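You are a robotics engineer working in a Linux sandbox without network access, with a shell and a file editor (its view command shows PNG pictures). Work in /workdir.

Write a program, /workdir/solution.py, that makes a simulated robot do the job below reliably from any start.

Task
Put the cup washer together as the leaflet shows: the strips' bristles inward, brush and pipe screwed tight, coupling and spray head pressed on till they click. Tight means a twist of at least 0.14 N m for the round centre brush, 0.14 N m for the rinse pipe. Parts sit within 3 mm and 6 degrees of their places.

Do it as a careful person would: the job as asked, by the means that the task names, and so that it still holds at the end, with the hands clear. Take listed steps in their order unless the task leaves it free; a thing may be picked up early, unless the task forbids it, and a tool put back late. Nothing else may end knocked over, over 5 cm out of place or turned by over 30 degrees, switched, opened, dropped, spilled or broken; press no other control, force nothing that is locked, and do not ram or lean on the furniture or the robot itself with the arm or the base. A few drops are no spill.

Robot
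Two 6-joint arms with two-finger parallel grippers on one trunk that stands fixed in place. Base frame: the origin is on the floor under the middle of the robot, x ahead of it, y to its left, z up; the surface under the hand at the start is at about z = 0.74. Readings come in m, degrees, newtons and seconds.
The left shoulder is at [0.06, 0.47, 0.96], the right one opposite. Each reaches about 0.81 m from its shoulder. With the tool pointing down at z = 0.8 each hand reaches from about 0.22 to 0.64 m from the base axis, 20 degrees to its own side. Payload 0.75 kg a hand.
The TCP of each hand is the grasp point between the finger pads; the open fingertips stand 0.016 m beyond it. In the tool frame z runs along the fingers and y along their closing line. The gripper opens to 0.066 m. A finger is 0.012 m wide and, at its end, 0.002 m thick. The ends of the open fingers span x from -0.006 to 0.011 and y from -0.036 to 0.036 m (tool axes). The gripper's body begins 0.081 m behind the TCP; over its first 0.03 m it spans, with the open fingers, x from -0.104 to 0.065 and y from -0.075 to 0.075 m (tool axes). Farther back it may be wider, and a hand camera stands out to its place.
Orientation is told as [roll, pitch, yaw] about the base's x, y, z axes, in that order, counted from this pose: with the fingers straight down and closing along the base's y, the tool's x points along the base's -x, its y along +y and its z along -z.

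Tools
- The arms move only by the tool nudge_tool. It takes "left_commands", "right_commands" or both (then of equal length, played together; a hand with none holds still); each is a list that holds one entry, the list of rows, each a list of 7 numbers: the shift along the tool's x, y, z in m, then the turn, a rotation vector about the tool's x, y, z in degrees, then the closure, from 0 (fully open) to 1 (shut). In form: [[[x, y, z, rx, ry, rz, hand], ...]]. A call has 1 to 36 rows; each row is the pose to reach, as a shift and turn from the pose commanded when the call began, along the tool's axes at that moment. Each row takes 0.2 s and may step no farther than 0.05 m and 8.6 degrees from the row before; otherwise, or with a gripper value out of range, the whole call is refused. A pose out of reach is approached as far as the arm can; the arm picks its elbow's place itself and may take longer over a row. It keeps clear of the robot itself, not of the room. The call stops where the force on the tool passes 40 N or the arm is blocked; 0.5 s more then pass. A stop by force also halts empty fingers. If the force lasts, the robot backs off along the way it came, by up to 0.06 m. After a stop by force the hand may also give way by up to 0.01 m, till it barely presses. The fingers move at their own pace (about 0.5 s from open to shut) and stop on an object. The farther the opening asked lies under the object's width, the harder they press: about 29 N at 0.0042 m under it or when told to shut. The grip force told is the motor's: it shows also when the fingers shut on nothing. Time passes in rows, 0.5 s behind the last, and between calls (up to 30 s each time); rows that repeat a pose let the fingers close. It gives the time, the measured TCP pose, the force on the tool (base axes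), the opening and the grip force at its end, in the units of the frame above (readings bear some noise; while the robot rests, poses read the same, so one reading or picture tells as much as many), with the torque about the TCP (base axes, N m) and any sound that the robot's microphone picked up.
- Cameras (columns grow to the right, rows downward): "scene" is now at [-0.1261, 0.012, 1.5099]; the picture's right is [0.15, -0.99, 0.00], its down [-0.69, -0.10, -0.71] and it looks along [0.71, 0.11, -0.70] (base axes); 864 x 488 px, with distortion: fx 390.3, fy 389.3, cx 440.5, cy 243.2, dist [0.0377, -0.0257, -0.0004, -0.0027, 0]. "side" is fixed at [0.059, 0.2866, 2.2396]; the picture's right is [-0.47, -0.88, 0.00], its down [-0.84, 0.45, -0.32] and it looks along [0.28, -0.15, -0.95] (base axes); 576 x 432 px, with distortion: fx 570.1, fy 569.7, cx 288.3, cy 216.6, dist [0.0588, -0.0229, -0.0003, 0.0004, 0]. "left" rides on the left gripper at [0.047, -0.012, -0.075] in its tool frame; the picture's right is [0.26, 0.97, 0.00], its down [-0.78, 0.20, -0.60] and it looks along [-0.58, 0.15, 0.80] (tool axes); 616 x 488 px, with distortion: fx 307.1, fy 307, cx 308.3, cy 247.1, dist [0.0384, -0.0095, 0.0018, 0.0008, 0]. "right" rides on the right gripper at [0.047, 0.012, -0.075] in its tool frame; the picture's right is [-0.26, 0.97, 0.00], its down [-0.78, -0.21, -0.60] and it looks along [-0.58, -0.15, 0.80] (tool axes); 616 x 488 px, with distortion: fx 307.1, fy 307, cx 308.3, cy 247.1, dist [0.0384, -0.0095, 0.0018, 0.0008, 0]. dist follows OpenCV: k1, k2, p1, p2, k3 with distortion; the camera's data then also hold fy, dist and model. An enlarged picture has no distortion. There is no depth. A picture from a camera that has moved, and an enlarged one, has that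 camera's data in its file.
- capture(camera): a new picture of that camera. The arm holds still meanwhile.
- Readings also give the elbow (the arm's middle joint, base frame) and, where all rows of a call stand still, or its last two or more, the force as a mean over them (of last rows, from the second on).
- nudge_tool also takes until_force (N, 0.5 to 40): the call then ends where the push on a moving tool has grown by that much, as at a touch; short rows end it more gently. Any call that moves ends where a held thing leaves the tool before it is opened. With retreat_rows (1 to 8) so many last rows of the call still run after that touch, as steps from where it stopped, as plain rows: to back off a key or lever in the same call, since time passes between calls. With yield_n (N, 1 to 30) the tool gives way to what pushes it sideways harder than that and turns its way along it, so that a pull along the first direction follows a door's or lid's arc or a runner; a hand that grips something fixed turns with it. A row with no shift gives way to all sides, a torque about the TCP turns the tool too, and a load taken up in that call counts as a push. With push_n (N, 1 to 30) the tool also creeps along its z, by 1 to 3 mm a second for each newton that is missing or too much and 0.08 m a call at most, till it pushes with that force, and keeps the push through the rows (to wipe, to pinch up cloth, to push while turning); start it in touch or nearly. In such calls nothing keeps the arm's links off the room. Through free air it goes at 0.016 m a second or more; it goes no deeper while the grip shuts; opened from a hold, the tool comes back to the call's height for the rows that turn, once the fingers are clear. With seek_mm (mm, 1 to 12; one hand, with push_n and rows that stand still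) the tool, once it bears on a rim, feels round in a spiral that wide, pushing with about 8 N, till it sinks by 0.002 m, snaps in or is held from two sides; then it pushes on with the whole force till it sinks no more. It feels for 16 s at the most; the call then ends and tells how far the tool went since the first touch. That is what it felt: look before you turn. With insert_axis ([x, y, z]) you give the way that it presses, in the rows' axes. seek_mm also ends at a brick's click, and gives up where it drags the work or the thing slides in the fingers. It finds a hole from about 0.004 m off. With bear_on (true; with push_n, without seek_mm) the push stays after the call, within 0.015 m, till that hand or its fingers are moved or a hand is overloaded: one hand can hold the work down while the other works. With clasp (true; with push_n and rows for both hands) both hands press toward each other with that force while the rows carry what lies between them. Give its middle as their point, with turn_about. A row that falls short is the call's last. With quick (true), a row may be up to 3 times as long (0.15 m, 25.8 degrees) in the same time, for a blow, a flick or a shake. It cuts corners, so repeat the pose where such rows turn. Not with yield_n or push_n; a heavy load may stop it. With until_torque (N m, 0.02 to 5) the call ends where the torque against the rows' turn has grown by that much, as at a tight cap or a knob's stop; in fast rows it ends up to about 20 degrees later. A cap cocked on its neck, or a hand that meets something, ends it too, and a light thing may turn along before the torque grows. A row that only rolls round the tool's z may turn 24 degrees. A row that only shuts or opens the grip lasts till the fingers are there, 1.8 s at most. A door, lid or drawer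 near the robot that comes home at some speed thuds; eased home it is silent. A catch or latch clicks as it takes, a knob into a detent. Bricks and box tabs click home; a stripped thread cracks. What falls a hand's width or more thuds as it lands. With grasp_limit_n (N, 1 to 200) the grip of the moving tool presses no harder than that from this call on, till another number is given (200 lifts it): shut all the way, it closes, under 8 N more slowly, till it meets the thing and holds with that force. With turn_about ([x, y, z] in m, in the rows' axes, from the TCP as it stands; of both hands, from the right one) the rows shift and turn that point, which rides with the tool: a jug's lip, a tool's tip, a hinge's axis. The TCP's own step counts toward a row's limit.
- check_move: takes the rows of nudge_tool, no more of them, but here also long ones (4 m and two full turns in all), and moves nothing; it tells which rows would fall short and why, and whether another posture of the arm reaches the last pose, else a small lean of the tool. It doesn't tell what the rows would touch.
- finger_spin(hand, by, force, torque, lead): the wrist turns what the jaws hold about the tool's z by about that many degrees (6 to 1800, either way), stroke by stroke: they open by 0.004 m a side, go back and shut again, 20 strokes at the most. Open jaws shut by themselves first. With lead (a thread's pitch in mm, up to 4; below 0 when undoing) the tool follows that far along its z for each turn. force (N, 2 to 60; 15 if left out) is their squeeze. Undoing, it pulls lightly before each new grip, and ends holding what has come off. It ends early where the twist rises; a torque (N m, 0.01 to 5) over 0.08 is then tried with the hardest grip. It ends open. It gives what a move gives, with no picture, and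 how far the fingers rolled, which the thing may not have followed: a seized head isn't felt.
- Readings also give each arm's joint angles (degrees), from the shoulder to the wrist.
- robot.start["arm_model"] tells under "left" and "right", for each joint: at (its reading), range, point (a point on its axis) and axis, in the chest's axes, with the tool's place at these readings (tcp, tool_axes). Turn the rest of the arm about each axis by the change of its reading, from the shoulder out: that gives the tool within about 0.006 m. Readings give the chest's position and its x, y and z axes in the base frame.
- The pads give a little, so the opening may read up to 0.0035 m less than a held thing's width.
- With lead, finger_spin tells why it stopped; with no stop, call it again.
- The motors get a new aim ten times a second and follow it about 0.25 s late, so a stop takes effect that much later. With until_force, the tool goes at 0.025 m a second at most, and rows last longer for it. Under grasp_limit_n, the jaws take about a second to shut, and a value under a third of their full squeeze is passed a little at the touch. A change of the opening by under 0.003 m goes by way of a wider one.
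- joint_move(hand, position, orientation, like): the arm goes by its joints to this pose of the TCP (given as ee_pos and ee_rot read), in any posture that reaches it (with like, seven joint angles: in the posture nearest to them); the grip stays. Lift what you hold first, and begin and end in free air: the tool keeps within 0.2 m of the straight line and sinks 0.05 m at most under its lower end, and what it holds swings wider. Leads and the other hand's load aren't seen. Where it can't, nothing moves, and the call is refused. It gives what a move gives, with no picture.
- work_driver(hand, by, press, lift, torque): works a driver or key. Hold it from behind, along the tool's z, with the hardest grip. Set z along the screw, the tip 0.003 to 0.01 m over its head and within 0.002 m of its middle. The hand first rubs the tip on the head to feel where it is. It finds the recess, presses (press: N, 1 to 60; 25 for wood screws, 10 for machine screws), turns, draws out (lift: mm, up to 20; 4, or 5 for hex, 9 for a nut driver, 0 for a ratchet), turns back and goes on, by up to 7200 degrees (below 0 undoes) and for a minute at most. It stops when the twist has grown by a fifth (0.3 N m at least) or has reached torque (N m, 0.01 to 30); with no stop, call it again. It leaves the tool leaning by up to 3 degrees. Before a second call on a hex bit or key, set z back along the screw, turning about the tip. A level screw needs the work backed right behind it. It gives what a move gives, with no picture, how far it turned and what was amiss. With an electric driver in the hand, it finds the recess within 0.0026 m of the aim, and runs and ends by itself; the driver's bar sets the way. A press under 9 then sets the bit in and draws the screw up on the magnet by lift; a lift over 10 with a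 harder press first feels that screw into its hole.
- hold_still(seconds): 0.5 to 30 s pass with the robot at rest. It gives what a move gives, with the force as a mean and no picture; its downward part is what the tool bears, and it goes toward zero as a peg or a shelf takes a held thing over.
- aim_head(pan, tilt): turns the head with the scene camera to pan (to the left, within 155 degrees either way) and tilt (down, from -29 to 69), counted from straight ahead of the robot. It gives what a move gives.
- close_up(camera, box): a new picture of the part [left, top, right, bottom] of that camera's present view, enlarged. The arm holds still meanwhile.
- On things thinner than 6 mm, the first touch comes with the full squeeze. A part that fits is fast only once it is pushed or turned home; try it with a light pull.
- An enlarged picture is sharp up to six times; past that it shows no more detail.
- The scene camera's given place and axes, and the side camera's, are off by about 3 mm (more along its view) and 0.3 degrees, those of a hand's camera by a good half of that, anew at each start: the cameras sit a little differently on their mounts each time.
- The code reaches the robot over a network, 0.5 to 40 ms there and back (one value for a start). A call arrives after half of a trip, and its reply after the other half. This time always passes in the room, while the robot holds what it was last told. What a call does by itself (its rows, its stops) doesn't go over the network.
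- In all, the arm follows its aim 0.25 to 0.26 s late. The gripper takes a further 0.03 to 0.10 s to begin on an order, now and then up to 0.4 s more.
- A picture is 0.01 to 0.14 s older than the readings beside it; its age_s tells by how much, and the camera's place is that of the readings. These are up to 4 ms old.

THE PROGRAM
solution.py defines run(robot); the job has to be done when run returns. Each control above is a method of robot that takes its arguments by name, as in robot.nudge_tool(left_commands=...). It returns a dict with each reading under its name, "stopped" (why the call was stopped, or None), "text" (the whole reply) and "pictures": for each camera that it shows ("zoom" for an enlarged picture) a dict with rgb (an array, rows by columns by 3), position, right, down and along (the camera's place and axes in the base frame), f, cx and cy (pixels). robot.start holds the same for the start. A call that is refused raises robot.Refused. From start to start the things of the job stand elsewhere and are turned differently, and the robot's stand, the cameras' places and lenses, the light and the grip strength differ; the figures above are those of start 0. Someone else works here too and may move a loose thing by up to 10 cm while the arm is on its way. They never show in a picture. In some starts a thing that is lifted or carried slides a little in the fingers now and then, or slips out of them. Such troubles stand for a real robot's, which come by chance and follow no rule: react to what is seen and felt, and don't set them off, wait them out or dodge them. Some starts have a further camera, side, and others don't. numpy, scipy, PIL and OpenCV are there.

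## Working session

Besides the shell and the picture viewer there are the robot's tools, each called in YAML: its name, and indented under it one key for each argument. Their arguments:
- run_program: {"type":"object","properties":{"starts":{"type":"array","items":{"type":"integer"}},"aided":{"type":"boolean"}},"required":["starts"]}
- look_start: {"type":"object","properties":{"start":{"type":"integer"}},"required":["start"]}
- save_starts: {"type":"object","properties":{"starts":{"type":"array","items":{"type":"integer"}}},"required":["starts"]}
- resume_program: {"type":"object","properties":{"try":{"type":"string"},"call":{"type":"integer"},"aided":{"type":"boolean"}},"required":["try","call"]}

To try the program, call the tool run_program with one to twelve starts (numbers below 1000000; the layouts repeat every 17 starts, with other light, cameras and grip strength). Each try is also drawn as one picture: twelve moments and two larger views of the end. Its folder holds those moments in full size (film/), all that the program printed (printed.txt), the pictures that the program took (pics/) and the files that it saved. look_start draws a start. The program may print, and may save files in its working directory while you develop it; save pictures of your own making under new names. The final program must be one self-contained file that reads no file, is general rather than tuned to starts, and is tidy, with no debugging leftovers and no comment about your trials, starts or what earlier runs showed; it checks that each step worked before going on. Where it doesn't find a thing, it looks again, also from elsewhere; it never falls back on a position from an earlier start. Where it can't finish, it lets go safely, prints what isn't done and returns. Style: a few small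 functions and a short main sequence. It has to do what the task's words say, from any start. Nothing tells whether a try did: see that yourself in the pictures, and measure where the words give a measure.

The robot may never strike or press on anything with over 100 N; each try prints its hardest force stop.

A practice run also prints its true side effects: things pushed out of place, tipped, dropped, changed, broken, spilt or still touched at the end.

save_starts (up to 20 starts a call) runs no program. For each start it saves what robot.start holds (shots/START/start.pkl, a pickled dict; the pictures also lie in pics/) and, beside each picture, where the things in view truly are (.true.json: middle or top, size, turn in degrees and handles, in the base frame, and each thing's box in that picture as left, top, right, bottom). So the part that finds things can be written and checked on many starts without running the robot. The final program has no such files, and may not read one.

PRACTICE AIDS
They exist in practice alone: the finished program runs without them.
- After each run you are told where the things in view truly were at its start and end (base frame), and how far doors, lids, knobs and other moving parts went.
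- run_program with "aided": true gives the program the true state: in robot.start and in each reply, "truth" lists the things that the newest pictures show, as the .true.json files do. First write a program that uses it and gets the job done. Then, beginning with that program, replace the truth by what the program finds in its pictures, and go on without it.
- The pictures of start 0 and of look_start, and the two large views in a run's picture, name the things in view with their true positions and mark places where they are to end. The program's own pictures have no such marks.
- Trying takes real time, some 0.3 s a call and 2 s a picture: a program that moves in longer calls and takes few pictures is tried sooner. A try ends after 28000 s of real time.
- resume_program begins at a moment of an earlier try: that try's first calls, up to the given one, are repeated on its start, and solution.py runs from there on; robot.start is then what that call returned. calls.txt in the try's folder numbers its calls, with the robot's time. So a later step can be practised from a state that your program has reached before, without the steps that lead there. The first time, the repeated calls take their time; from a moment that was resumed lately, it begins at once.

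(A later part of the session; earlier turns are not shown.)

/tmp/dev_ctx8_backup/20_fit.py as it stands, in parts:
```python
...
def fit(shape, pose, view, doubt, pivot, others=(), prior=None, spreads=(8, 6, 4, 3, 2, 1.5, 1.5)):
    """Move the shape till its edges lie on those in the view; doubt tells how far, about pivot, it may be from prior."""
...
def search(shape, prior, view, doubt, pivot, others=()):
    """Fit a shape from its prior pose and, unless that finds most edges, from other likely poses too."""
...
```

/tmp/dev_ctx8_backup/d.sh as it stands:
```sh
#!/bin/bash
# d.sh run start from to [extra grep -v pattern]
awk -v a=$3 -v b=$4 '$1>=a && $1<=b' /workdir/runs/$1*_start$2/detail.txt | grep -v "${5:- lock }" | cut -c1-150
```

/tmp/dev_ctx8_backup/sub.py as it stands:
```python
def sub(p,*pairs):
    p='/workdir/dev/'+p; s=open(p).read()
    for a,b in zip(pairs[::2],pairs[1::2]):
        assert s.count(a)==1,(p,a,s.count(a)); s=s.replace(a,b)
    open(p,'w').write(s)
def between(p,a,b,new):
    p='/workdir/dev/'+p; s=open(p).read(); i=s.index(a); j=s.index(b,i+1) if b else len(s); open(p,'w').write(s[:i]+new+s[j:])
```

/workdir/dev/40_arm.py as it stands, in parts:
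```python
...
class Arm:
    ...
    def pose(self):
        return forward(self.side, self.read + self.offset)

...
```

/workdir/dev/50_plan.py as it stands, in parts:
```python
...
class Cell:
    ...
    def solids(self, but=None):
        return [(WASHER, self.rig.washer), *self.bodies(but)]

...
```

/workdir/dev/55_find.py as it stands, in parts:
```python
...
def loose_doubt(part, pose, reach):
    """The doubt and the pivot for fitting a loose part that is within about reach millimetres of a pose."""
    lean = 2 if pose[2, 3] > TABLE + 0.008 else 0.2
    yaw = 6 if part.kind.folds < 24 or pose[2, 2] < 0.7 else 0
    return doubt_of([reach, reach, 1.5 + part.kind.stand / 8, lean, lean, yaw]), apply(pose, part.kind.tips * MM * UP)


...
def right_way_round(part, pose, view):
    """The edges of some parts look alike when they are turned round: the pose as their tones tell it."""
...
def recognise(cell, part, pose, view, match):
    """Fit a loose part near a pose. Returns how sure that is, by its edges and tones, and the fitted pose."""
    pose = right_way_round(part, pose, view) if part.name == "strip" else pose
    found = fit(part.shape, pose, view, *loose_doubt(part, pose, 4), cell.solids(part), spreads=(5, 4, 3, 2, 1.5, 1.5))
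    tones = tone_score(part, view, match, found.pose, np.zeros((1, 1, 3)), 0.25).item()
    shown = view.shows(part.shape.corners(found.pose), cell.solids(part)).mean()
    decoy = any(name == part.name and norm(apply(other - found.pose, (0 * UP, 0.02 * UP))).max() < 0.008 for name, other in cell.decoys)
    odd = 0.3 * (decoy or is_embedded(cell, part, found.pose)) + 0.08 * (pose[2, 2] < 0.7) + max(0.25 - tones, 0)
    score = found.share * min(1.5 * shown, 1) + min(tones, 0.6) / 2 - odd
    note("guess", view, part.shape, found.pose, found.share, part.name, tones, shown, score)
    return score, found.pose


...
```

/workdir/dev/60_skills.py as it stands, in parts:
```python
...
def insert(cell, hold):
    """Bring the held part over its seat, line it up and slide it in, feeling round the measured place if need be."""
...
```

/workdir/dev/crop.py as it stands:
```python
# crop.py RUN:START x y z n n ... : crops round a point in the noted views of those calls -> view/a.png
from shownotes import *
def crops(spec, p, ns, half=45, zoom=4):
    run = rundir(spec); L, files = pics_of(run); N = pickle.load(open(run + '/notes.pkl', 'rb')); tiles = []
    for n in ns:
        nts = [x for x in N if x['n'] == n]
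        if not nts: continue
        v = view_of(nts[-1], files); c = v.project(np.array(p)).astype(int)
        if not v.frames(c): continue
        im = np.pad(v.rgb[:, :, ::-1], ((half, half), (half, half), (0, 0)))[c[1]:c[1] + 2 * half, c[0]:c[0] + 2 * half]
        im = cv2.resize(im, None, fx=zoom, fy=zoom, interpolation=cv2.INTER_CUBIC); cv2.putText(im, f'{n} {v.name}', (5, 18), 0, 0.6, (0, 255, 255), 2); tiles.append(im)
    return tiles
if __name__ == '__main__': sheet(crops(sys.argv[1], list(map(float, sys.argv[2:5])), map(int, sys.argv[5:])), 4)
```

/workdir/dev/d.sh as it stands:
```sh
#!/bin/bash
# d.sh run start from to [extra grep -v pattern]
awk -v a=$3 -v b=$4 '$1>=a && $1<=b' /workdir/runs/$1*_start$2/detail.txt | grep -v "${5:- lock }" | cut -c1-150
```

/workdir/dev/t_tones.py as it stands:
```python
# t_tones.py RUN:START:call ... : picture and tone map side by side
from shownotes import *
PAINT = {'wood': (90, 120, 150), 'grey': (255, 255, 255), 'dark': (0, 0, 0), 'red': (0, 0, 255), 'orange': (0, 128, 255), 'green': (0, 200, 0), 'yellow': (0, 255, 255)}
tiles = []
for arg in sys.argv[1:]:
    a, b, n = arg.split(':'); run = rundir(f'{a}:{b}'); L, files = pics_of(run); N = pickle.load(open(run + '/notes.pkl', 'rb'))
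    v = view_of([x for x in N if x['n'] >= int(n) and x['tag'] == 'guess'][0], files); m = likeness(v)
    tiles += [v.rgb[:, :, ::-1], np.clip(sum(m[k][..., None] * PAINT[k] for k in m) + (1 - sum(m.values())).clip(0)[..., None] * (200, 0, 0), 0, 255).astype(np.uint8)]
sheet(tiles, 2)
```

```bash
cd /workdir && export OMP_NUM_THREADS=1 OPENBLAS_NUM_THREADS=1 && python3 - <<'EOF'
import sys; sys.path.insert(0,'/workdir/dev')
from sub import *
sub('55_find.py', '''    pose = right_way_round(part, pose, view) if part.name == "strip" else pose
    found = fit(part.shape, pose, view, *loose_doubt(part, pose, 4), cell.solids(part), spreads=(5, 4, 3, 2, 1.5, 1.5))
''', '''    pose, fallen = right_way_round(part, pose, view) if part.name == "strip" else pose, pose[2, 2] < 0.7
    setting = part.shape, pose, view, *loose_doubt(part, pose, 4 + fallen), cell.solids(part)
    found = search(*setting) if fallen else fit(*setting, spreads=(5, 4, 3, 2, 1.5, 1.5))
''', '0.08 * (pose[2, 2] < 0.7) +', '0.08 * fallen +')
EOF
python3 dev/t_redetect.py 022:137 38 cage 8;python3 dev/t_redetect.py 022:137 228 sieve; dev/d.sh 022 140 0 60 | grep 'DROP\|STEP'; dev/d.sh 022 141 0 60 | grep 'DROP\|STEP'
```

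```text
[([0.304, 0.151, 0.752], [0.024, 0.024, 0.038])]
[46, 47, 49, 52, 55, 58, 61, 64] 26s
   [313. 173. 752.] [-0.36 -0.93 -0.01] share 0.69 tone 0.48 score 0.85
   [293. 140. 752.] [ 0.61  0.79 -0.01] share 0.54 tone 0.59 score 0.75
   [314. 171. 753.] [-0.43 -0.9   0.  ] share 0.65 tone 0.34 score 0.74
   [296. 143. 740.] [0. 0. 1.] share 0.43 tone 0.72 score 0.73
   [296. 143. 740.] [0. 0. 1.] share 0.41 tone 0.76 score 0.71
   [ 501. -153.  785.] [ 0.18 -0.98  0.  ] share 0.51 tone 0.51 score 0.68
[([0.656, -0.085, 0.754], [0.03, 0.03, 0.028])]
[236, 237] 5s
   [663. -79. 740.] [-0.  0.  1.] share 0.65 tone 0.53 score 0.91
   [662. -79. 740.] [-0.  0.  1.] share 0.67 tone 0.48 score 0.91
   [ 376. -112.  790.] [ 0.88 -0.3  -0.38] share 0.78 tone 0.27 score 0.84
   [ 750. -254.  756.] [ 0.87 -0.33 -0.36] share 0.71 tone 0.33 score 0.80
   [ 758. -259.  740.] [0. 0. 1.] share 0.49 tone 0.38 score 0.68
   [592. 644. 740.] [-0. -0.  1.] share 0.37 tone 0.75 score 0.67
26 t77 STEP brush
20 t56 STEP strip
34 t88 STEP strip
```

```bash
cd /workdir && export OMP_NUM_THREADS=1 OPENBLAS_NUM_THREADS=1 && python3 - <<'EOF'
import sys; sys.path.insert(0,'/workdir/dev')
from sub import *
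between('x_drop.py','    1: \'cage*50','LIMIT',"""    1: 'cage*50 sieve*40 coupling*50', 3: 'cage*20 sieve*60 coupling*30', 4: 'coupling*60 cage*70 sieve*50', 9: 'sieve*30 coupling*10 cage*40', 14: 'pipe*0 sleeve*50', 6: 'pipe*15 head*50',
    5: 'cage*60 coupling*60', 8: 'brush*20', 16: 'pipe head*40', 12: 'pipe sleeve*30 rest*50 head*25', 0: 'pipe sleeve*60 head*60', 7: 'ring*30 cage*60',
}
""")
EOF
dev/build.sh dev dev/x_drop.py; timeout 200 python3 dev/mock.py 3
```

```text
2053 solution.py
3 14s pot 0.43,0.10 yaw -116: cagR10 sieR10 <socketR20 8cm -13d> couR30 <socketR20 8cm -16d> bruR45 strL20 strL5 strL20 strL5 rinL0 pipR0 nut30 sleL30 resR10 heaR0
```

run_program:
  starts: [153,154,156,157,158,159,160,161,162,165,167,169]
  aided: true

```text
start 153: the program ran to its end; ended at 524 s after 259 calls; force stops 0; side effects: none; picture: runs/023_start153/film.png
truly, at the start (base frame, m): blue cup washer middle [0.483, 0.097, 0.817], turned -178.0 degrees; brush strip middle [0.654, 0.471, 0.826], turned -114.0 degrees; brush strip middle [0.633, 0.424, 0.826], turned -114.0 degrees; brush strip middle [0.612, 0.377, 0.826], turned -114.0 degrees; brush strip middle [0.59, 0.329, 0.826], turned -114.0 degrees; grey pot ring middle [0.405, 0.35, 0.757], turned -15.0 degrees; drain sieve middle [0.403, -0.091, 0.754], turned -177.0 degrees; orange tablet cage middle [0.431, -0.044, 0.759], turned -11.0 degrees; white valve sleeve middle [0.38, -0.311, 0.753], turned -26.0 degrees; green cup rest middle [0.374, -0.207, 0.749], turned 94.0 degrees; round centre brush middle [0.552, -0.07, 0.831], turned 63.0 degrees; brass hose coupling middle [0.29, 0.201, 0.768], turned -167.0 degrees; rinse pipe middle [0.512, -0.15, 0.818], turned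 63.0 degrees; yellow spray head middle [0.283, -0.1, 0.751], turned 52.0 degrees; peg holder middle [0.533, -0.107, 0.755], turned -117.0 degrees; mustard dip middle [0.365, -0.39, 0.751], turned -93.0 degrees
truly, at the end (base frame, m): blue cup washer middle [0.39, 0.084, 0.817], turned -178.0 degrees; brush strip middle [0.654, 0.471, 0.826], turned -114.0 degrees; brush strip middle [0.633, 0.424, 0.826], turned -114.0 degrees; brush strip middle [0.612, 0.377, 0.826], turned -114.0 degrees; brush strip middle [0.59, 0.329, 0.826], turned -114.0 degrees; grey pot ring middle [0.405, 0.35, 0.757], turned -15.0 degrees; drain sieve middle [0.403, -0.091, 0.754], turned -177.0 degrees; orange tablet cage middle [0.431, -0.044, 0.759], turned -11.0 degrees; white valve sleeve middle [0.316, 0.082, 0.821], turned -113.0 degrees; green cup rest middle [0.374, -0.207, 0.749], turned 94.0 degrees; round centre brush middle [0.552, -0.07, 0.831], turned 63.0 degrees; brass hose coupling middle [0.29, 0.201, 0.768], turned -167.0 degrees; rinse pipe middle [0.316, 0.081, 0.849], turned 98.0 degrees; yellow spray head middle [0.316, 0.081, 0.908], turned -81.0 degrees; herb dip middle [0.365, -0.485, 0.751], turned -89.0 degrees; brown pizza box right front ear middle [0.332, -0.641, 0.741], turned to -0.0 degrees (shut 90.0, open 0.0)
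truly, parts that move: brown pizza box right front ear turns from 90 (shut) to 0 (open) degrees: -0 at the start, -0 to -0 on the way, -0 at the end
142 pipe True
152 Trouble: dropped on purpose
200 sleeve True
210 Trouble: dropped on purpose
259 head True

start 154: the program ran to its end; ended at 920 s after 228 calls; force stops 0; side effects: none; picture: runs/023_start154/film.png
truly, at the start (base frame, m): blue cup washer middle [0.44, -0.056, 0.817], turned -84.0 degrees; brush strip middle [0.614, 0.339, 0.826], turned -80.0 degrees; brush strip middle [0.624, 0.288, 0.826], turned -80.0 degrees; brush strip middle [0.633, 0.237, 0.826], turned -80.0 degrees; brush strip middle [0.643, 0.186, 0.826], turned -80.0 degrees; grey pot ring middle [0.474, 0.212, 0.757], turned 122.0 degrees; drain sieve middle [0.309, -0.129, 0.754], turned -173.0 degrees; orange tablet cage middle [0.324, 0.194, 0.759], turned 43.0 degrees; white valve sleeve middle [0.282, -0.215, 0.753], turned -107.0 degrees; green cup rest middle [0.333, -0.328, 0.749], turned 82.0 degrees; round centre brush middle [0.513, -0.31, 0.831], turned 105.0 degrees; brass hose coupling middle [0.301, 0.049, 0.768], turned 174.0 degrees; rinse pipe middle [0.536, -0.397, 0.818], turned 105.0 degrees; yellow spray head middle [0.575, -0.174, 0.751], turned -175.0 degrees; peg holder middle [0.524, -0.35, 0.755], turned -75.0 degrees; white bearing ring middle [0.59, 0.695, 0.767], turned 90.0 degrees
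truly, at the end (base frame, m): blue cup washer middle [0.44, -0.056, 0.817], turned -84.0 degrees; brush strip middle [0.614, 0.339, 0.826], turned -80.0 degrees; brush strip middle [0.624, 0.288, 0.826], turned -80.0 degrees; brush strip middle [0.633, 0.237, 0.826], turned -80.0 degrees; brush strip middle [0.643, 0.186, 0.826], turned -80.0 degrees; grey pot ring middle [0.474, 0.212, 0.757], turned 122.0 degrees; drain sieve middle [0.309, -0.129, 0.754], turned -173.0 degrees; orange tablet cage middle [0.73, -0.603, 0.752], turned 52.0 degrees; white valve sleeve middle [0.282, -0.215, 0.753], turned -107.0 degrees; green cup rest middle [0.333, -0.328, 0.749], turned 82.0 degrees; round centre brush middle [0.513, -0.31, 0.831], turned 105.0 degrees; brass hose coupling middle [0.301, 0.049, 0.768], turned 174.0 degrees; rinse pipe middle [0.536, -0.397, 0.818], turned 105.0 degrees; yellow spray head middle [0.575, -0.174, 0.751], turned -175.0 degrees; mustard dip middle [0.365, -0.539, 0.751], turned -94.0 degrees; herb dip middle [0.365, -0.635, 0.751], turned -89.0 degrees
26 Trouble: dropped on purpose
56 Trouble: the cage is not where it was seen
90 Trouble: the cage faces the other way
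121 Trouble: the cage is not where it was seen
152 Trouble: the cage is not where it was seen
184 Trouble: the cage is not where it was seen
216 Trouble: the cage is not where it was seen

    survey(cell, fallen=True)
    ~~~~~~^^^^^^^^^^^^^^^^^^^
  File "solution.py", line 1244, in survey
    for view in lookouts(cell):
                ~~~~~~~~^^^^^^
  File "solution.py", line 1196, in lookouts
    yield lookout(cell, arm, point)
          ~~~~~~~^^^^^^^^^^^^^^^^^^
  File "solution.py", line 1184, in lookout
    view = cell.rig.look(arm.side)
  File "solution.py", line 2006, in look
    view = _look(self, name, *a, **k)
  File "solution.py", line 630, in look
    view = View(self.robot.close_up(camera=name, box=box)["pictures"]["zoom"])
                ~~~~~~~~~~~~~~~~~~~^^^^^^^^^^^^^^^^^^^^^^
  File "solution.py", line 1981, in call
    if self.t > globals().get('LIMIT', 2300): raise SystemError('time limit of the practice log')
                                              ^^^^^^^^^^^^^^^^^^^^^^^^^^^^^^^^^^^^^^^^^^^^^^^^^^^
SystemError: time limit of the practice log

start 156: the program ran to its end; ended at 901 s after 333 calls; force stops 0; side effects: cw tablet on the floor; picture: runs/023_start156/film.png
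truly, at the start (base frame, m): blue cup washer middle [0.523, -0.005, 0.817], turned -88.0 degrees; brush strip middle [0.609, 0.393, 0.826], turned -113.0 degrees; brush strip middle [0.588, 0.345, 0.826], turned -113.0 degrees; brush strip middle [0.568, 0.297, 0.826], turned -113.0 degrees; brush strip middle [0.547, 0.249, 0.826], turned -113.0 degrees; grey pot ring middle [0.381, 0.302, 0.757], turned 6.0 degrees; drain sieve middle [0.375, 0.004, 0.754], turned -60.0 degrees; orange tablet cage middle [0.357, -0.159, 0.759], turned 8.0 degrees; white valve sleeve middle [0.317, 0.167, 0.753], turned 150.0 degrees; green cup rest middle [0.277, -0.328, 0.749], turned -23.0 degrees; round centre brush middle [0.451, -0.273, 0.831], turned 86.0 degrees; brass hose coupling middle [0.344, 0.11, 0.768], turned 57.0 degrees; rinse pipe middle [0.444, -0.363, 0.818], turned 86.0 degrees; yellow spray head middle [0.278, -0.124, 0.751], turned 94.0 degrees; steel collar middle [0.59, 0.69, 0.761], turned 90.0 degrees; white bearing ring middle [0.59, 0.745, 0.767], turned 90.0 degrees
truly, at the end (base frame, m): blue cup washer middle [0.396, 0.04, 0.817], turned -102.0 degrees; brush strip middle [0.609, 0.393, 0.826], turned -113.0 degrees; brush strip middle [0.588, 0.345, 0.826], turned -113.0 degrees; brush strip middle [0.568, 0.297, 0.826], turned -113.0 degrees; brush strip middle [0.547, 0.249, 0.826], turned -113.0 degrees; grey pot ring middle [0.381, 0.302, 0.757], turned 6.0 degrees; drain sieve middle [0.271, 0.063, 0.754], turned 30.0 degrees; orange tablet cage middle [0.33, 0.165, 0.012], turned -68.0 degrees; white valve sleeve middle [0.266, 0.004, 0.753], turned -45.0 degrees; green cup rest middle [0.277, -0.328, 0.749], turned -23.0 degrees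; round centre brush middle [0.451, -0.273, 0.831], turned 86.0 degrees; brass hose coupling middle [0.331, -0.15, 0.768], turned 163.0 degrees; rinse pipe middle [0.444, -0.363, 0.818], turned 86.0 degrees; yellow spray head middle [0.278, -0.124, 0.751], turned 94.0 degrees; peg holder middle [0.448, -0.315, 0.755], turned -94.0 degrees; brush strip holder middle [0.583, 0.319, 0.757], turned -113.0 degrees
24 Trouble: dropped on purpose
77 Trouble: no hand can bring the cage to its seat
108 Trouble: the cage faces the other way
155 Trouble: the cage is not where it was seen
234 Trouble: the cage is not where it was seen
261 Trouble: the cage is not where it was seen
ile "solution.py", line 1332, in let_go
    arm.line(raised(arm.side, arm.pose, 0.025))
    ~~~~~~~~^^^^^^^^^^^^^^^^^^^^^^^^^^^^^^^^^^^
  File "solution.py", line 557, in line
    self.follow(self.track(goal, step), push)
    ~~~~~~~~~~~^^^^^^^^^^^^^^^^^^^^^^^^^^^^^^
  File "solution.py", line 546, in follow
    self.send(aims + [aims[-1]] * 2 + [rest])
    ~~~~~~~~~^^^^^^^^^^^^^^^^^^^^^^^^^^^^^^^^
  File "solution.py", line 525, in send
    self.update(self.robot.nudge_tool(**{self.side + "_commands": commands}, **options))
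                ~~~~~~~~~~~~~~~~~~~~~^^^^^^^^^^^^^^^^^^^^^^^^^^^^^^^^^^^^^^^^^^^^^^^^^^
  File "solution.py", line 1981, in call
    if self.t > globals().get('LIMIT', 2300): raise SystemError('time limit of the practice log')
                                              ^^^^^^^^^^^^^^^^^^^^^^^^^^^^^^^^^^^^^^^^^^^^^^^^^^^
SystemError: time limit of the practice log

start 157: the program ran to its end; ended at 904 s after 328 calls; force stops 0; side effects: none; picture: runs/023_start157/film.png
truly, at the start (base frame, m): blue cup washer middle [0.49, 0.01, 0.817], turned -90.0 degrees; brush strip middle [0.515, 0.367, 0.826], turned -88.0 degrees; brush strip middle [0.517, 0.315, 0.826], turned -88.0 degrees; brush strip middle [0.519, 0.263, 0.826], turned -88.0 degrees; brush strip middle [0.521, 0.211, 0.826], turned -88.0 degrees; grey pot ring middle [0.353, 0.298, 0.757], turned 2.0 degrees; drain sieve middle [0.591, -0.188, 0.754], turned -2.0 degrees; orange tablet cage middle [0.369, -0.352, 0.759], turned 65.0 degrees; white valve sleeve middle [0.609, -0.027, 0.753], turned -135.0 degrees; green cup rest middle [0.416, -0.235, 0.749], turned -90.0 degrees; round centre brush middle [0.556, -0.279, 0.831], turned 99.0 degrees; brass hose coupling middle [0.342, -0.019, 0.768], turned -109.0 degrees; rinse pipe middle [0.57, -0.368, 0.818], turned 99.0 degrees; yellow spray head middle [0.672, -0.287, 0.751], turned 22.0 degrees; brush strip holder middle [0.524, 0.289, 0.757], turned -88.0 degrees; mustard dip middle [0.365, -0.49, 0.751], turned -93.0 degrees
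truly, at the end (base frame, m): blue cup washer middle [0.379, 0.031, 0.817], turned -113.0 degrees; brush strip middle [0.515, 0.367, 0.826], turned -88.0 degrees; brush strip middle [0.517, 0.315, 0.826], turned -88.0 degrees; brush strip middle [0.519, 0.263, 0.826], turned -88.0 degrees; brush strip middle [0.521, 0.211, 0.826], turned -88.0 degrees; grey pot ring middle [0.353, 0.298, 0.757], turned 2.0 degrees; drain sieve middle [0.591, -0.188, 0.754], turned -2.0 degrees; orange tablet cage middle [0.32, 0.028, 0.793], turned 137.0 degrees; white valve sleeve middle [0.609, -0.027, 0.753], turned -135.0 degrees; green cup rest middle [0.416, -0.235, 0.749], turned -90.0 degrees; round centre brush middle [0.556, -0.279, 0.831], turned 99.0 degrees; brass hose coupling middle [0.383, -0.1, 0.808], turned -161.0 degrees; rinse pipe middle [0.57, -0.368, 0.818], turned 99.0 degrees; yellow spray head middle [0.672, -0.287, 0.751], turned 22.0 degrees; herb dip middle [0.365, -0.585, 0.751], turned -89.0 degrees; mustard dip middle [0.365, -0.49, 0.751], turned -93.0 degrees
25 Trouble: dropped on purpose
71 coupling True
81 Trouble: dropped on purpose
128 cage True
128 Trouble: no hand can bring the sieve to its seat
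175 Trouble: no hand can bring the sieve to its seat
198 Trouble: the sieve is not where it was seen
227 Trouble: no hand can bring the sieve to its seat
265 Trouble: no hand can bring the sieve to its seat
286 Trouble: no hand can bring the sieve to its seat
313 Trouble: no hand can bring the sieve to its seat
^^^
  File "solution.py", line 1183, in lookout
    arm.follow(swing(arm, raised(arm.side, tool_at(point - 0.14 * way, bearing(way), 12), ALOFT - point[2])))
    ~~~~~~~~~~^^^^^^^^^^^^^^^^^^^^^^^^^^^^^^^^^^^^^^^^^^^^^^^^^^^^^^^^^^^^^^^^^^^^^^^^^^^^^^^^^^^^^^^^^^^^^^^
  File "solution.py", line 546, in follow
    self.send(aims + [aims[-1]] * 2 + [rest])
    ~~~~~~~~~^^^^^^^^^^^^^^^^^^^^^^^^^^^^^^^^
  File "solution.py", line 525, in send
    self.update(self.robot.nudge_tool(**{self.side + "_commands": commands}, **options))
                ~~~~~~~~~~~~~~~~~~~~~^^^^^^^^^^^^^^^^^^^^^^^^^^^^^^^^^^^^^^^^^^^^^^^^^^
  File "solution.py", line 1981, in call
    if self.t > globals().get('LIMIT', 2300): raise SystemError('time limit of the practice log')
                                              ^^^^^^^^^^^^^^^^^^^^^^^^^^^^^^^^^^^^^^^^^^^^^^^^^^^
SystemError: time limit of the practice log

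start 158: the program ran to its end; ended at 563 s after 222 calls; force stops 0; side effects: none; picture: runs/023_start158/film.png
truly, at the start (base frame, m): blue cup washer middle [0.499, 0.039, 0.817], turned -86.0 degrees; brush strip middle [0.618, 0.436, 0.826], turned -99.0 degrees; brush strip middle [0.61, 0.384, 0.826], turned -99.0 degrees; brush strip middle [0.602, 0.333, 0.826], turned -99.0 degrees; brush strip middle [0.594, 0.282, 0.826], turned -99.0 degrees; grey pot ring middle [0.433, 0.404, 0.757], turned -67.0 degrees; drain sieve middle [0.336, -0.028, 0.754], turned 131.0 degrees; orange tablet cage middle [0.701, 0.16, 0.759], turned -83.0 degrees; white valve sleeve middle [0.643, -0.101, 0.753], turned -48.0 degrees; green cup rest middle [0.408, -0.211, 0.749], turned 160.0 degrees; round centre brush middle [0.663, -0.223, 0.831], turned 71.0 degrees; brass hose coupling middle [0.359, 0.028, 0.768], turned 47.0 degrees; rinse pipe middle [0.633, -0.307, 0.818], turned 71.0 degrees; yellow spray head middle [0.374, 0.094, 0.751], turned -157.0 degrees; steel collar middle [0.64, 0.74, 0.761], turned 90.0 degrees; white bearing ring middle [0.64, 0.795, 0.767], turned 90.0 degrees
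truly, at the end (base frame, m): blue cup washer middle [0.471, -0.003, 0.817], turned -110.0 degrees; brush strip middle [0.618, 0.436, 0.826], turned -99.0 degrees; brush strip middle [0.61, 0.384, 0.826], turned -99.0 degrees; brush strip middle [0.602, 0.333, 0.826], turned -99.0 degrees; brush strip middle [0.594, 0.282, 0.826], turned -99.0 degrees; grey pot ring middle [0.433, 0.404, 0.757], turned -67.0 degrees; drain sieve middle [0.336, -0.028, 0.754], turned 131.0 degrees; orange tablet cage middle [0.411, -0.008, 0.793], turned 131.0 degrees; white valve sleeve middle [0.643, -0.101, 0.753], turned -48.0 degrees; green cup rest middle [0.408, -0.211, 0.749], turned 160.0 degrees; round centre brush middle [0.663, -0.223, 0.831], turned 71.0 degrees; brass hose coupling middle [0.481, -0.134, 0.808], turned -4.0 degrees; rinse pipe middle [0.633, -0.307, 0.818], turned 71.0 degrees; yellow spray head middle [0.374, 0.094, 0.751], turned -157.0 degrees; herb dip middle [0.415, -0.535, 0.751], turned -89.0 degrees; mustard dip middle [0.415, -0.44, 0.751], turned -93.0 degrees
30 Trouble: dropped on purpose
128 cage True
140 Trouble: dropped on purpose
222 coupling True

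start 159: the program ran to its end; ended at 615 s after 289 calls; force stops 0; side effects: none; picture: runs/023_start159/film.png
truly, at the start (base frame, m): blue cup washer middle [0.564, -0.006, 0.817], turned -116.0 degrees; brush strip middle [0.592, 0.391, 0.826], turned -90.0 degrees; brush strip middle [0.592, 0.339, 0.826], turned -90.0 degrees; brush strip middle [0.593, 0.287, 0.826], turned -90.0 degrees; brush strip middle [0.593, 0.235, 0.826], turned -90.0 degrees; grey pot ring middle [0.415, 0.257, 0.757], turned 98.0 degrees; drain sieve middle [0.305, 0.036, 0.754], turned 40.0 degrees; orange tablet cage middle [0.362, 0.022, 0.759], turned 24.0 degrees; white valve sleeve middle [0.299, -0.129, 0.753], turned -32.0 degrees; green cup rest middle [0.445, -0.366, 0.749], turned -12.0 degrees; round centre brush middle [0.57, -0.245, 0.831], turned 93.0 degrees; brass hose coupling middle [0.3, 0.22, 0.768], turned 93.0 degrees; rinse pipe middle [0.575, -0.334, 0.818], turned 93.0 degrees; yellow spray head middle [0.386, -0.155, 0.751], turned 65.0 degrees; steel collar middle [0.59, 0.69, 0.761], turned 90.0 degrees; white bearing ring middle [0.59, 0.745, 0.767], turned 90.0 degrees
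truly, at the end (base frame, m): blue cup washer middle [0.447, -0.031, 0.817], turned -113.0 degrees; brush strip middle [0.592, 0.391, 0.826], turned -90.0 degrees; brush strip middle [0.592, 0.339, 0.826], turned -90.0 degrees; brush strip middle [0.593, 0.287, 0.826], turned -90.0 degrees; brush strip middle [0.593, 0.235, 0.826], turned -90.0 degrees; grey pot ring middle [0.415, 0.257, 0.757], turned 98.0 degrees; drain sieve middle [0.269, 0.006, 0.754], turned 18.0 degrees; orange tablet cage middle [0.294, 0.139, 0.759], turned 23.0 degrees; white valve sleeve middle [0.306, -0.255, 0.753], turned -152.0 degrees; green cup rest middle [0.445, -0.366, 0.749], turned -12.0 degrees; round centre brush middle [0.57, -0.245, 0.831], turned 93.0 degrees; brass hose coupling middle [0.3, 0.22, 0.768], turned 93.0 degrees; rinse pipe middle [0.418, -0.099, 0.849], turned 46.0 degrees; yellow spray head middle [0.418, -0.099, 0.908], turned 110.0 degrees; herb dip middle [0.365, -0.585, 0.751], turned -89.0 degrees; mustard dip middle [0.365, -0.49, 0.751], turned -93.0 degrees
132 Trouble: dropped on purpose
231 pipe True
240 Trouble: dropped on purpose
289 head True

start 160: the program ran to its end; ended at 912 s after 409 calls; force stops 0; side effects: none; picture: runs/023_start160/film.png
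truly, at the start (base frame, m): blue cup washer middle [0.493, -0.006, 0.817], turned 166.0 degrees; brush strip middle [0.578, 0.375, 0.826], turned -71.0 degrees; brush strip middle [0.595, 0.326, 0.826], turned -71.0 degrees; brush strip middle [0.612, 0.277, 0.826], turned -71.0 degrees; brush strip middle [0.629, 0.227, 0.826], turned -71.0 degrees; grey pot ring middle [0.436, 0.272, 0.757], turned 59.0 degrees; drain sieve middle [0.283, 0.059, 0.754], turned -152.0 degrees; orange tablet cage middle [0.539, -0.165, 0.759], turned -38.0 degrees; white valve sleeve middle [0.443, -0.179, 0.753], turned 177.0 degrees; green cup rest middle [0.361, -0.31, 0.749], turned -169.0 degrees; round centre brush middle [0.654, -0.205, 0.831], turned 73.0 degrees; brass hose coupling middle [0.274, -0.205, 0.768], turned -9.0 degrees; rinse pipe middle [0.627, -0.291, 0.818], turned 73.0 degrees; yellow spray head middle [0.515, -0.289, 0.751], turned -97.0 degrees; steel collar middle [0.59, 0.69, 0.761], turned 90.0 degrees; white bearing ring middle [0.59, 0.745, 0.767], turned 90.0 degrees
truly, at the end (base frame, m): blue cup washer middle [0.342, -0.091, 0.817], turned -89.0 degrees; brush strip middle [0.578, 0.375, 0.826], turned -71.0 degrees; brush strip middle [0.595, 0.326, 0.826], turned -71.0 degrees; brush strip middle [0.612, 0.277, 0.826], turned -71.0 degrees; brush strip middle [0.629, 0.227, 0.826], turned -71.0 degrees; grey pot ring middle [0.478, 0.348, 0.757], turned 100.0 degrees; drain sieve middle [0.439, 0.273, 0.754], turned -152.0 degrees; orange tablet cage middle [0.539, -0.165, 0.759], turned -38.0 degrees; white valve sleeve middle [0.464, -0.351, 0.753], turned 163.0 degrees; green cup rest middle [0.361, -0.31, 0.749], turned -169.0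 degrees; round centre brush middle [0.654, -0.205, 0.831], turned 73.0 degrees; brass hose coupling middle [0.272, -0.289, 0.768], turned -24.0 degrees; rinse pipe middle [0.627, -0.291, 0.818], turned 73.0 degrees; yellow spray head middle [0.515, -0.289, 0.751], turned -97.0 degrees; brush strip holder middle [0.609, 0.303, 0.757], turned -71.0 degrees; leaflet middle [0.802, 0.085, 0.873], turned -90.0 degrees
81 Trouble: dropped on purpose
111 Trouble: the ring is not where it was seen
143 Trouble: the ring is not where it was seen
287 Trouble: no hand can bring the ring to its seat

    take(cell, hold)
    ~~~~^^^^^^^^^^^^
  File "solution.py", line 1291, in take
    (spot_on_washer if part.done else spot)(cell, part, arm.side, reach)
    ~~~~~~~~~~~~~~~~~~~~~~~~~~~~~~~~~~~~~~~^^^^^^^^^^^^^^^^^^^^^^^^^^^^^
  File "solution.py", line 1263, in spot
    view = cell.rig.look(side, around(part.shape, part.pose, reach * MM + 0.01), least=0.5)
  File "solution.py", line 2006, in look
    view = _look(self, name, *a, **k)
  File "solution.py", line 630, in look
    view = View(self.robot.close_up(camera=name, box=box)["pictures"]["zoom"])
                ~~~~~~~~~~~~~~~~~~~^^^^^^^^^^^^^^^^^^^^^^
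  File "solution.py", line 1981, in call
    if self.t > globals().get('LIMIT', 2300): raise SystemError('time limit of the practice log')
                                              ^^^^^^^^^^^^^^^^^^^^^^^^^^^^^^^^^^^^^^^^^^^^^^^^^^^
SystemError: time limit of the practice log

start 161: the program ran to its end; ended at 534 s after 240 calls; force stops 0; side effects: none; picture: runs/023_start161/film.png
truly, at the start (base frame, m): blue cup washer middle [0.474, 0.133, 0.817], turned -86.0 degrees; brush strip middle [0.573, 0.505, 0.826], turned -96.0 degrees; brush strip middle [0.568, 0.454, 0.826], turned -96.0 degrees; brush strip middle [0.563, 0.402, 0.826], turned -96.0 degrees; brush strip middle [0.557, 0.35, 0.826], turned -96.0 degrees; grey pot ring middle [0.404, 0.477, 0.757], turned -149.0 degrees; drain sieve middle [0.603, 0.193, 0.754], turned -53.0 degrees; orange tablet cage middle [0.352, 0.163, 0.759], turned 179.0 degrees; white valve sleeve middle [0.288, -0.221, 0.753], turned 99.0 degrees; green cup rest middle [0.372, -0.1, 0.749], turned 16.0 degrees; round centre brush middle [0.557, -0.133, 0.831], turned 62.0 degrees; brass hose coupling middle [0.345, 0.025, 0.768], turned 112.0 degrees; rinse pipe middle [0.514, -0.212, 0.818], turned 62.0 degrees; yellow spray head middle [0.277, -0.092, 0.751], turned -139.0 degrees; peg holder middle [0.537, -0.169, 0.755], turned -118.0 degrees; brush strip holder middle [0.571, 0.427, 0.757], turned -96.0 degrees
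truly, at the end (base frame, m): blue cup washer middle [0.395, 0.04, 0.817], turned -93.0 degrees; brush strip middle [0.573, 0.505, 0.826], turned -96.0 degrees; brush strip middle [0.568, 0.454, 0.826], turned -96.0 degrees; brush strip middle [0.563, 0.402, 0.826], turned -96.0 degrees; brush strip middle [0.557, 0.35, 0.826], turned -96.0 degrees; grey pot ring middle [0.404, 0.477, 0.757], turned -149.0 degrees; drain sieve middle [0.603, 0.193, 0.754], turned -53.0 degrees; orange tablet cage middle [0.299, 0.163, 0.759], turned -92.0 degrees; white valve sleeve middle [0.288, -0.221, 0.753], turned 99.0 degrees; green cup rest middle [0.4, -0.272, 0.749], turned -90.0 degrees; round centre brush middle [0.399, 0.106, 0.856], turned 178.0 degrees; brass hose coupling middle [0.276, 0.04, 0.768], turned -129.0 degrees; rinse pipe middle [0.514, -0.212, 0.818], turned 62.0 degrees; yellow spray head middle [0.288, -0.137, 0.751], turned 13.0 degrees; herb dip middle [0.365, -0.485, 0.751], turned -89.0 degrees; brown pizza box right front ear middle [0.332, -0.641, 0.741], turned to -0.0 degrees (shut 90.0, open 0.0)
truly, parts that move: brown pizza box right front ear turns from 90 (shut) to 0 (open) degrees: -0 at the start, -0 to -0 on the way, -0 at the end
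155 Trouble: dropped on purpose
240 brush True

start 162: the program ran to its end; ended at 900 s after 437 calls; force stops 0; side effects: cw tablet is still touched; picture: runs/023_start162/film.png
truly, at the start (base frame, m): blue cup washer middle [0.448, 0.07, 0.817], turned -86.0 degrees; brush strip middle [0.458, 0.432, 0.826], turned -93.0 degrees; brush strip middle [0.455, 0.38, 0.826], turned -93.0 degrees; brush strip middle [0.453, 0.328, 0.826], turned -93.0 degrees; brush strip middle [0.451, 0.276, 0.826], turned -93.0 degrees; grey pot ring middle [0.326, 0.32, 0.757], turned 79.0 degrees; drain sieve middle [0.292, 0.022, 0.754], turned 173.0 degrees; orange tablet cage middle [0.605, 0.062, 0.759], turned 145.0 degrees; white valve sleeve middle [0.383, -0.314, 0.753], turned -55.0 degrees; green cup rest middle [0.344, -0.174, 0.749], turned -28.0 degrees; round centre brush middle [0.479, -0.209, 0.831], turned 90.0 degrees; brass hose coupling middle [0.294, 0.176, 0.768], turned -14.0 degrees; rinse pipe middle [0.479, -0.299, 0.818], turned 90.0 degrees; yellow spray head middle [0.323, -0.288, 0.751], turned -87.0 degrees; peg holder middle [0.479, -0.251, 0.755], turned -90.0 degrees; salt stick middle [0.465, -0.415, 0.751], turned 178.0 degrees
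truly, at the end (base frame, m): blue cup washer middle [0.374, 0.06, 0.817], turned -96.0 degrees; brush strip middle [0.458, 0.432, 0.826], turned -93.0 degrees; brush strip middle [0.455, 0.38, 0.826], turned -93.0 degrees; brush strip middle [0.453, 0.328, 0.826], turned -93.0 degrees; brush strip middle [0.451, 0.276, 0.826], turned -93.0 degrees; grey pot ring middle [0.326, 0.32, 0.757], turned 79.0 degrees; drain sieve middle [0.311, -0.052, 0.788], turned 40.0 degrees; orange tablet cage middle [0.599, 0.399, 0.763], turned -98.0 degrees; white valve sleeve middle [0.383, -0.314, 0.753], turned -55.0 degrees; green cup rest middle [0.344, -0.174, 0.749], turned -28.0 degrees; round centre brush middle [0.479, -0.209, 0.831], turned 90.0 degrees; brass hose coupling middle [0.416, -0.065, 0.808], turned 19.0 degrees; rinse pipe middle [0.479, -0.299, 0.818], turned 90.0 degrees; yellow spray head middle [0.323, -0.288, 0.751], turned -87.0 degrees; brush strip holder middle [0.46, 0.354, 0.757], turned -93.0 degrees; green beer badge middle [0.64, 0.71, 0.797], turned -90.0 degrees
25 Trouble: dropped on purpose
77 sieve True
88 Trouble: dropped on purpose
131 coupling True
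158 Trouble: dropped on purpose
300 Trouble: no hand can bring the cage to its seat
334 Trouble: the cage faces the other way
  File "solution.py", line 930, in rise
    arm.follow([inverse(arm.side, raised(arm.side, arm.pose, height)) for height in heights(arm.pose, load)[1:]])
    ~~~~~~~~~~^^^^^^^^^^^^^^^^^^^^^^^^^^^^^^^^^^^^^^^^^^^^^^^^^^^^^^^^^^^^^^^^^^^^^^^^^^^^^^^^^^^^^^^^^^^^^^^^^^^
  File "solution.py", line 546, in follow
    self.send(aims + [aims[-1]] * 2 + [rest])
    ~~~~~~~~~^^^^^^^^^^^^^^^^^^^^^^^^^^^^^^^^
  File "solution.py", line 525, in send
    self.update(self.robot.nudge_tool(**{self.side + "_commands": commands}, **options))
                ~~~~~~~~~~~~~~~~~~~~~^^^^^^^^^^^^^^^^^^^^^^^^^^^^^^^^^^^^^^^^^^^^^^^^^^
  File "solution.py", line 1981, in call
    if self.t > globals().get('LIMIT', 2300): raise SystemError('time limit of the practice log')
                                              ^^^^^^^^^^^^^^^^^^^^^^^^^^^^^^^^^^^^^^^^^^^^^^^^^^^
SystemError: time limit of the practice log

start 165: the program ran to its end; ended at 26 s after 15 calls; force stops 0; side effects: none; picture: runs/023_start165/film.png
truly, at the start (base frame, m): blue cup washer middle [0.526, 0.017, 0.817], turned 165.0 degrees; brush strip middle [0.627, 0.399, 0.826], turned -102.0 degrees; brush strip middle [0.616, 0.348, 0.826], turned -102.0 degrees; brush strip middle [0.606, 0.297, 0.826], turned -102.0 degrees; brush strip middle [0.595, 0.247, 0.826], turned -102.0 degrees; grey pot ring middle [0.368, 0.324, 0.757], turned 172.0 degrees; drain sieve middle [0.295, -0.294, 0.754], turned -24.0 degrees; orange tablet cage middle [0.431, -0.129, 0.759], turned -168.0 degrees; white valve sleeve middle [0.33, 0.078, 0.753], turned 85.0 degrees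; green cup rest middle [0.384, -0.38, 0.749], turned -5.0 degrees; round centre brush middle [0.61, -0.27, 0.831], turned 56.0 degrees; brass hose coupling middle [0.467, 0.173, 0.768], turned 143.0 degrees; rinse pipe middle [0.559, -0.345, 0.818], turned 56.0 degrees; yellow spray head middle [0.535, -0.145, 0.751], turned -15.0 degrees; steel collar middle [0.59, 0.69, 0.761], turned 90.0 degrees; white bearing ring middle [0.59, 0.745, 0.767], turned 90.0 degrees
truly, at the end (base frame, m): blue cup washer middle [0.526, 0.017, 0.817], turned 165.0 degrees; brush strip middle [0.627, 0.399, 0.826], turned -102.0 degrees; brush strip middle [0.616, 0.348, 0.826], turned -102.0 degrees; brush strip middle [0.606, 0.297, 0.826], turned -102.0 degrees; brush strip middle [0.595, 0.247, 0.826], turned -102.0 degrees; grey pot ring middle [0.368, 0.324, 0.757], turned 172.0 degrees; drain sieve middle [0.295, -0.294, 0.754], turned -24.0 degrees; orange tablet cage middle [0.431, -0.129, 0.759], turned -168.0 degrees; white valve sleeve middle [0.33, 0.078, 0.753], turned 85.0 degrees; green cup rest middle [0.384, -0.38, 0.749], turned -5.0 degrees; round centre brush middle [0.61, -0.27, 0.831], turned 56.0 degrees; brass hose coupling middle [0.467, 0.173, 0.768], turned 143.0 degrees; rinse pipe middle [0.559, -0.345, 0.818], turned 56.0 degrees; yellow spray head middle [0.535, -0.145, 0.751], turned -15.0 degrees; herb dip middle [0.365, -0.585, 0.751], turned -89.0 degrees; mustard dip middle [0.365, -0.49, 0.751], turned -93.0 degrees
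Traceback (most recent call last):
  File "solution.py", line 2019, in run
    try: globals().get('experiment', _run)(LOG)
         ~~~~~~~~~~~~~~~~~~~~~~~~~~~~~~~~~^^^^^
  File "solution.py", line 2047, in experiment
    for word in PLANS[n].split():
                ~~~~~^^^
KeyError: 2

start 167: the program ran to its end; ended at 818 s after 397 calls; force stops 3, the hardest at 42 N; side effects: none; picture: runs/023_start167/film.png
truly, at the start (base frame, m): blue cup washer middle [0.489, 0.053, 0.817], turned -88.0 degrees; brush strip middle [0.631, 0.446, 0.826], turned -96.0 degrees; brush strip middle [0.626, 0.394, 0.826], turned -96.0 degrees; brush strip middle [0.621, 0.343, 0.826], turned -96.0 degrees; brush strip middle [0.616, 0.291, 0.826], turned -96.0 degrees; grey pot ring middle [0.38, 0.35, 0.757], turned 179.0 degrees; drain sieve middle [0.303, -0.116, 0.754], turned -120.0 degrees; orange tablet cage middle [0.347, -0.027, 0.759], turned -176.0 degrees; white valve sleeve middle [0.512, -0.133, 0.753], turned 153.0 degrees; green cup rest middle [0.367, -0.266, 0.749], turned 13.0 degrees; round centre brush middle [0.537, -0.235, 0.831], turned 97.0 degrees; brass hose coupling middle [0.337, 0.102, 0.768], turned 35.0 degrees; rinse pipe middle [0.548, -0.325, 0.818], turned 97.0 degrees; yellow spray head middle [0.454, -0.195, 0.751], turned 60.0 degrees; steel collar middle [0.59, 0.74, 0.761], turned 90.0 degrees; peg holder middle [0.542, -0.277, 0.755], turned -83.0 degrees
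truly, at the end (base frame, m): blue cup washer middle [0.398, 0.052, 0.817], turned -103.0 degrees; brush strip middle [0.631, 0.446, 0.826], turned -96.0 degrees; brush strip middle [0.626, 0.394, 0.826], turned -96.0 degrees; brush strip middle [0.621, 0.343, 0.826], turned -96.0 degrees; brush strip middle [0.616, 0.291, 0.826], turned -96.0 degrees; grey pot ring middle [0.38, 0.35, 0.757], turned 179.0 degrees; drain sieve middle [0.303, -0.116, 0.754], turned -120.0 degrees; orange tablet cage middle [0.27, 0.045, 0.759], turned -11.0 degrees; white valve sleeve middle [0.38, -0.019, 0.821], turned -142.0 degrees; green cup rest middle [0.367, -0.266, 0.749], turned 13.0 degrees; round centre brush middle [0.537, -0.236, 0.831], turned 97.0 degrees; brass hose coupling middle [0.28, 0.103, 0.768], turned -131.0 degrees; rinse pipe middle [0.381, -0.02, 0.849], turned -159.0 degrees; yellow spray head middle [0.454, -0.195, 0.751], turned 60.0 degrees; herb dip middle [0.336, -0.545, 0.751], turned -95.0 degrees; mustard dip middle [0.361, -0.44, 0.751], turned -93.0 degrees
101 Trouble: dropped on purpose
138 Trouble: stopped in row 4 (right hand): the force on the tool passed its limit at 41 N (the readings are from after the stop); the commanded pose is now the measured one
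159 Trouble: stopped in row 4 (right hand): the force on the tool passed its limit at 41 N (the readings are from after the stop); the commanded pose is now the measured one
179 Trouble: stopped in row 4 (right hand): the force on the tool passed its limit at 42 N (the readings are from after the stop); the commanded pose is now the measured one
201 Trouble: the fingers do not get round the pipe
224 Trouble: the fingers do not get round the pipe
335 pipe True
345 Trouble: dropped on purpose
397 sleeve True

start 169: the program ran to its end; ended at 909 s after 416 calls; force stops 0; side effects: none; picture: runs/023_start169/film.png
truly, at the start (base frame, m): blue cup washer middle [0.448, 0.106, 0.817], turned -89.0 degrees; brush strip middle [0.549, 0.462, 0.826], turned -80.0 degrees; brush strip middle [0.559, 0.411, 0.826], turned -80.0 degrees; brush strip middle [0.568, 0.36, 0.826], turned -80.0 degrees; brush strip middle [0.578, 0.309, 0.826], turned -80.0 degrees; grey pot ring middle [0.385, 0.408, 0.757], turned 96.0 degrees; drain sieve middle [0.288, -0.031, 0.754], turned 85.0 degrees; white valve sleeve middle [0.578, -0.085, 0.753], turned -158.0 degrees; green cup rest middle [0.301, -0.155, 0.749], turned -16.0 degrees; round centre brush middle [0.433, -0.128, 0.831], turned 107.0 degrees; brass hose coupling middle [0.32, 0.185, 0.768], turned 17.0 degrees; rinse pipe middle [0.459, -0.214, 0.818], turned 107.0 degrees; yellow spray head middle [0.301, -0.275, 0.751], turned 171.0 degrees; peg holder middle [0.445, -0.168, 0.755], turned -73.0 degrees; mustard dip middle [0.315, -0.39, 0.751], turned -93.0 degrees; brush strip holder middle [0.569, 0.387, 0.757], turned -80.0 degrees
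truly, at the end (base frame, m): blue cup washer middle [0.415, 0.199, 0.817], turned -102.0 degrees; brush strip middle [0.549, 0.462, 0.826], turned -80.0 degrees; brush strip middle [0.559, 0.411, 0.826], turned -80.0 degrees; brush strip middle [0.568, 0.36, 0.826], turned -80.0 degrees; brush strip middle [0.578, 0.309, 0.826], turned -80.0 degrees; grey pot ring middle [0.558, 0.61, 0.757], turned 129.0 degrees; drain sieve middle [0.368, -0.229, 0.754], turned 120.0 degrees; orange tablet cage middle [0.586, 0.198, 0.759], turned -29.0 degrees; white valve sleeve middle [0.578, -0.085, 0.753], turned -158.0 degrees; green cup rest middle [0.301, -0.155, 0.749], turned -16.0 degrees; round centre brush middle [0.432, -0.128, 0.831], turned 107.0 degrees; brass hose coupling middle [0.265, -0.038, 0.768], turned 150.0 degrees; rinse pipe middle [0.399, 0.127, 0.849], turned 139.0 degrees; yellow spray head middle [0.641, 0.01, 0.751], turned -19.0 degrees; peg holder middle [0.445, -0.168, 0.755], turned -73.0 degrees; leaflet middle [0.761, 0.016, 0.873], turned -94.0 degrees
truly, parts that move: brown pizza box right front ear turns from 90 (shut) to 0 (open) degrees: -0 at the start, -0 to -0 on the way, -0 at the end; brown pizza box inner wall turns from 90 (shut) to 0 (open) degrees: 0 at the start, 0 to 0 on the way, 0 at the end
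30 Trouble: stopped in row 12 (right hand): the held thing left the tool; the commanded pose is now the measured one
31 Trouble: stopped in row 1 (right hand): the held thing left the tool; the commanded pose is now the measured one
194 pipe True
206 Trouble: dropped on purpose
365 Trouble: no hand can bring the head to its seat
374 Trouble: no hand can bring the head to its seat
383 Trouble: no hand can bring the head to its seat
395 Trouble: the head faces the other way
406 Trouble: no hand can bring the head to its seat
~~~^^^^^^^^^^^^^^^^^^^^^^^^^^^^^^^^^^^^^^^^^^^^^^^^^^^^^^^^^^^
  File "solution.py", line 944, in come_over
    arm.follow(swing(arm, top) + [inverse(arm.side, pose) for pose in descent])
    ~~~~~~~~~~^^^^^^^^^^^^^^^^^^^^^^^^^^^^^^^^^^^^^^^^^^^^^^^^^^^^^^^^^^^^^^^^^
  File "solution.py", line 546, in follow
    self.send(aims + [aims[-1]] * 2 + [rest])
    ~~~~~~~~~^^^^^^^^^^^^^^^^^^^^^^^^^^^^^^^^
  File "solution.py", line 525, in send
    self.update(self.robot.nudge_tool(**{self.side + "_commands": commands}, **options))
                ~~~~~~~~~~~~~~~~~~~~~^^^^^^^^^^^^^^^^^^^^^^^^^^^^^^^^^^^^^^^^^^^^^^^^^^
  File "solution.py", line 1981, in call
    if self.t > globals().get('LIMIT', 2300): raise SystemError('time limit of the practice log')
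                                              ^^^^^^^^^^^^^^^^^^^^^^^^^^^^^^^^^^^^^^^^^^^^^^^^^^^
SystemError: time limit of the practice log
```

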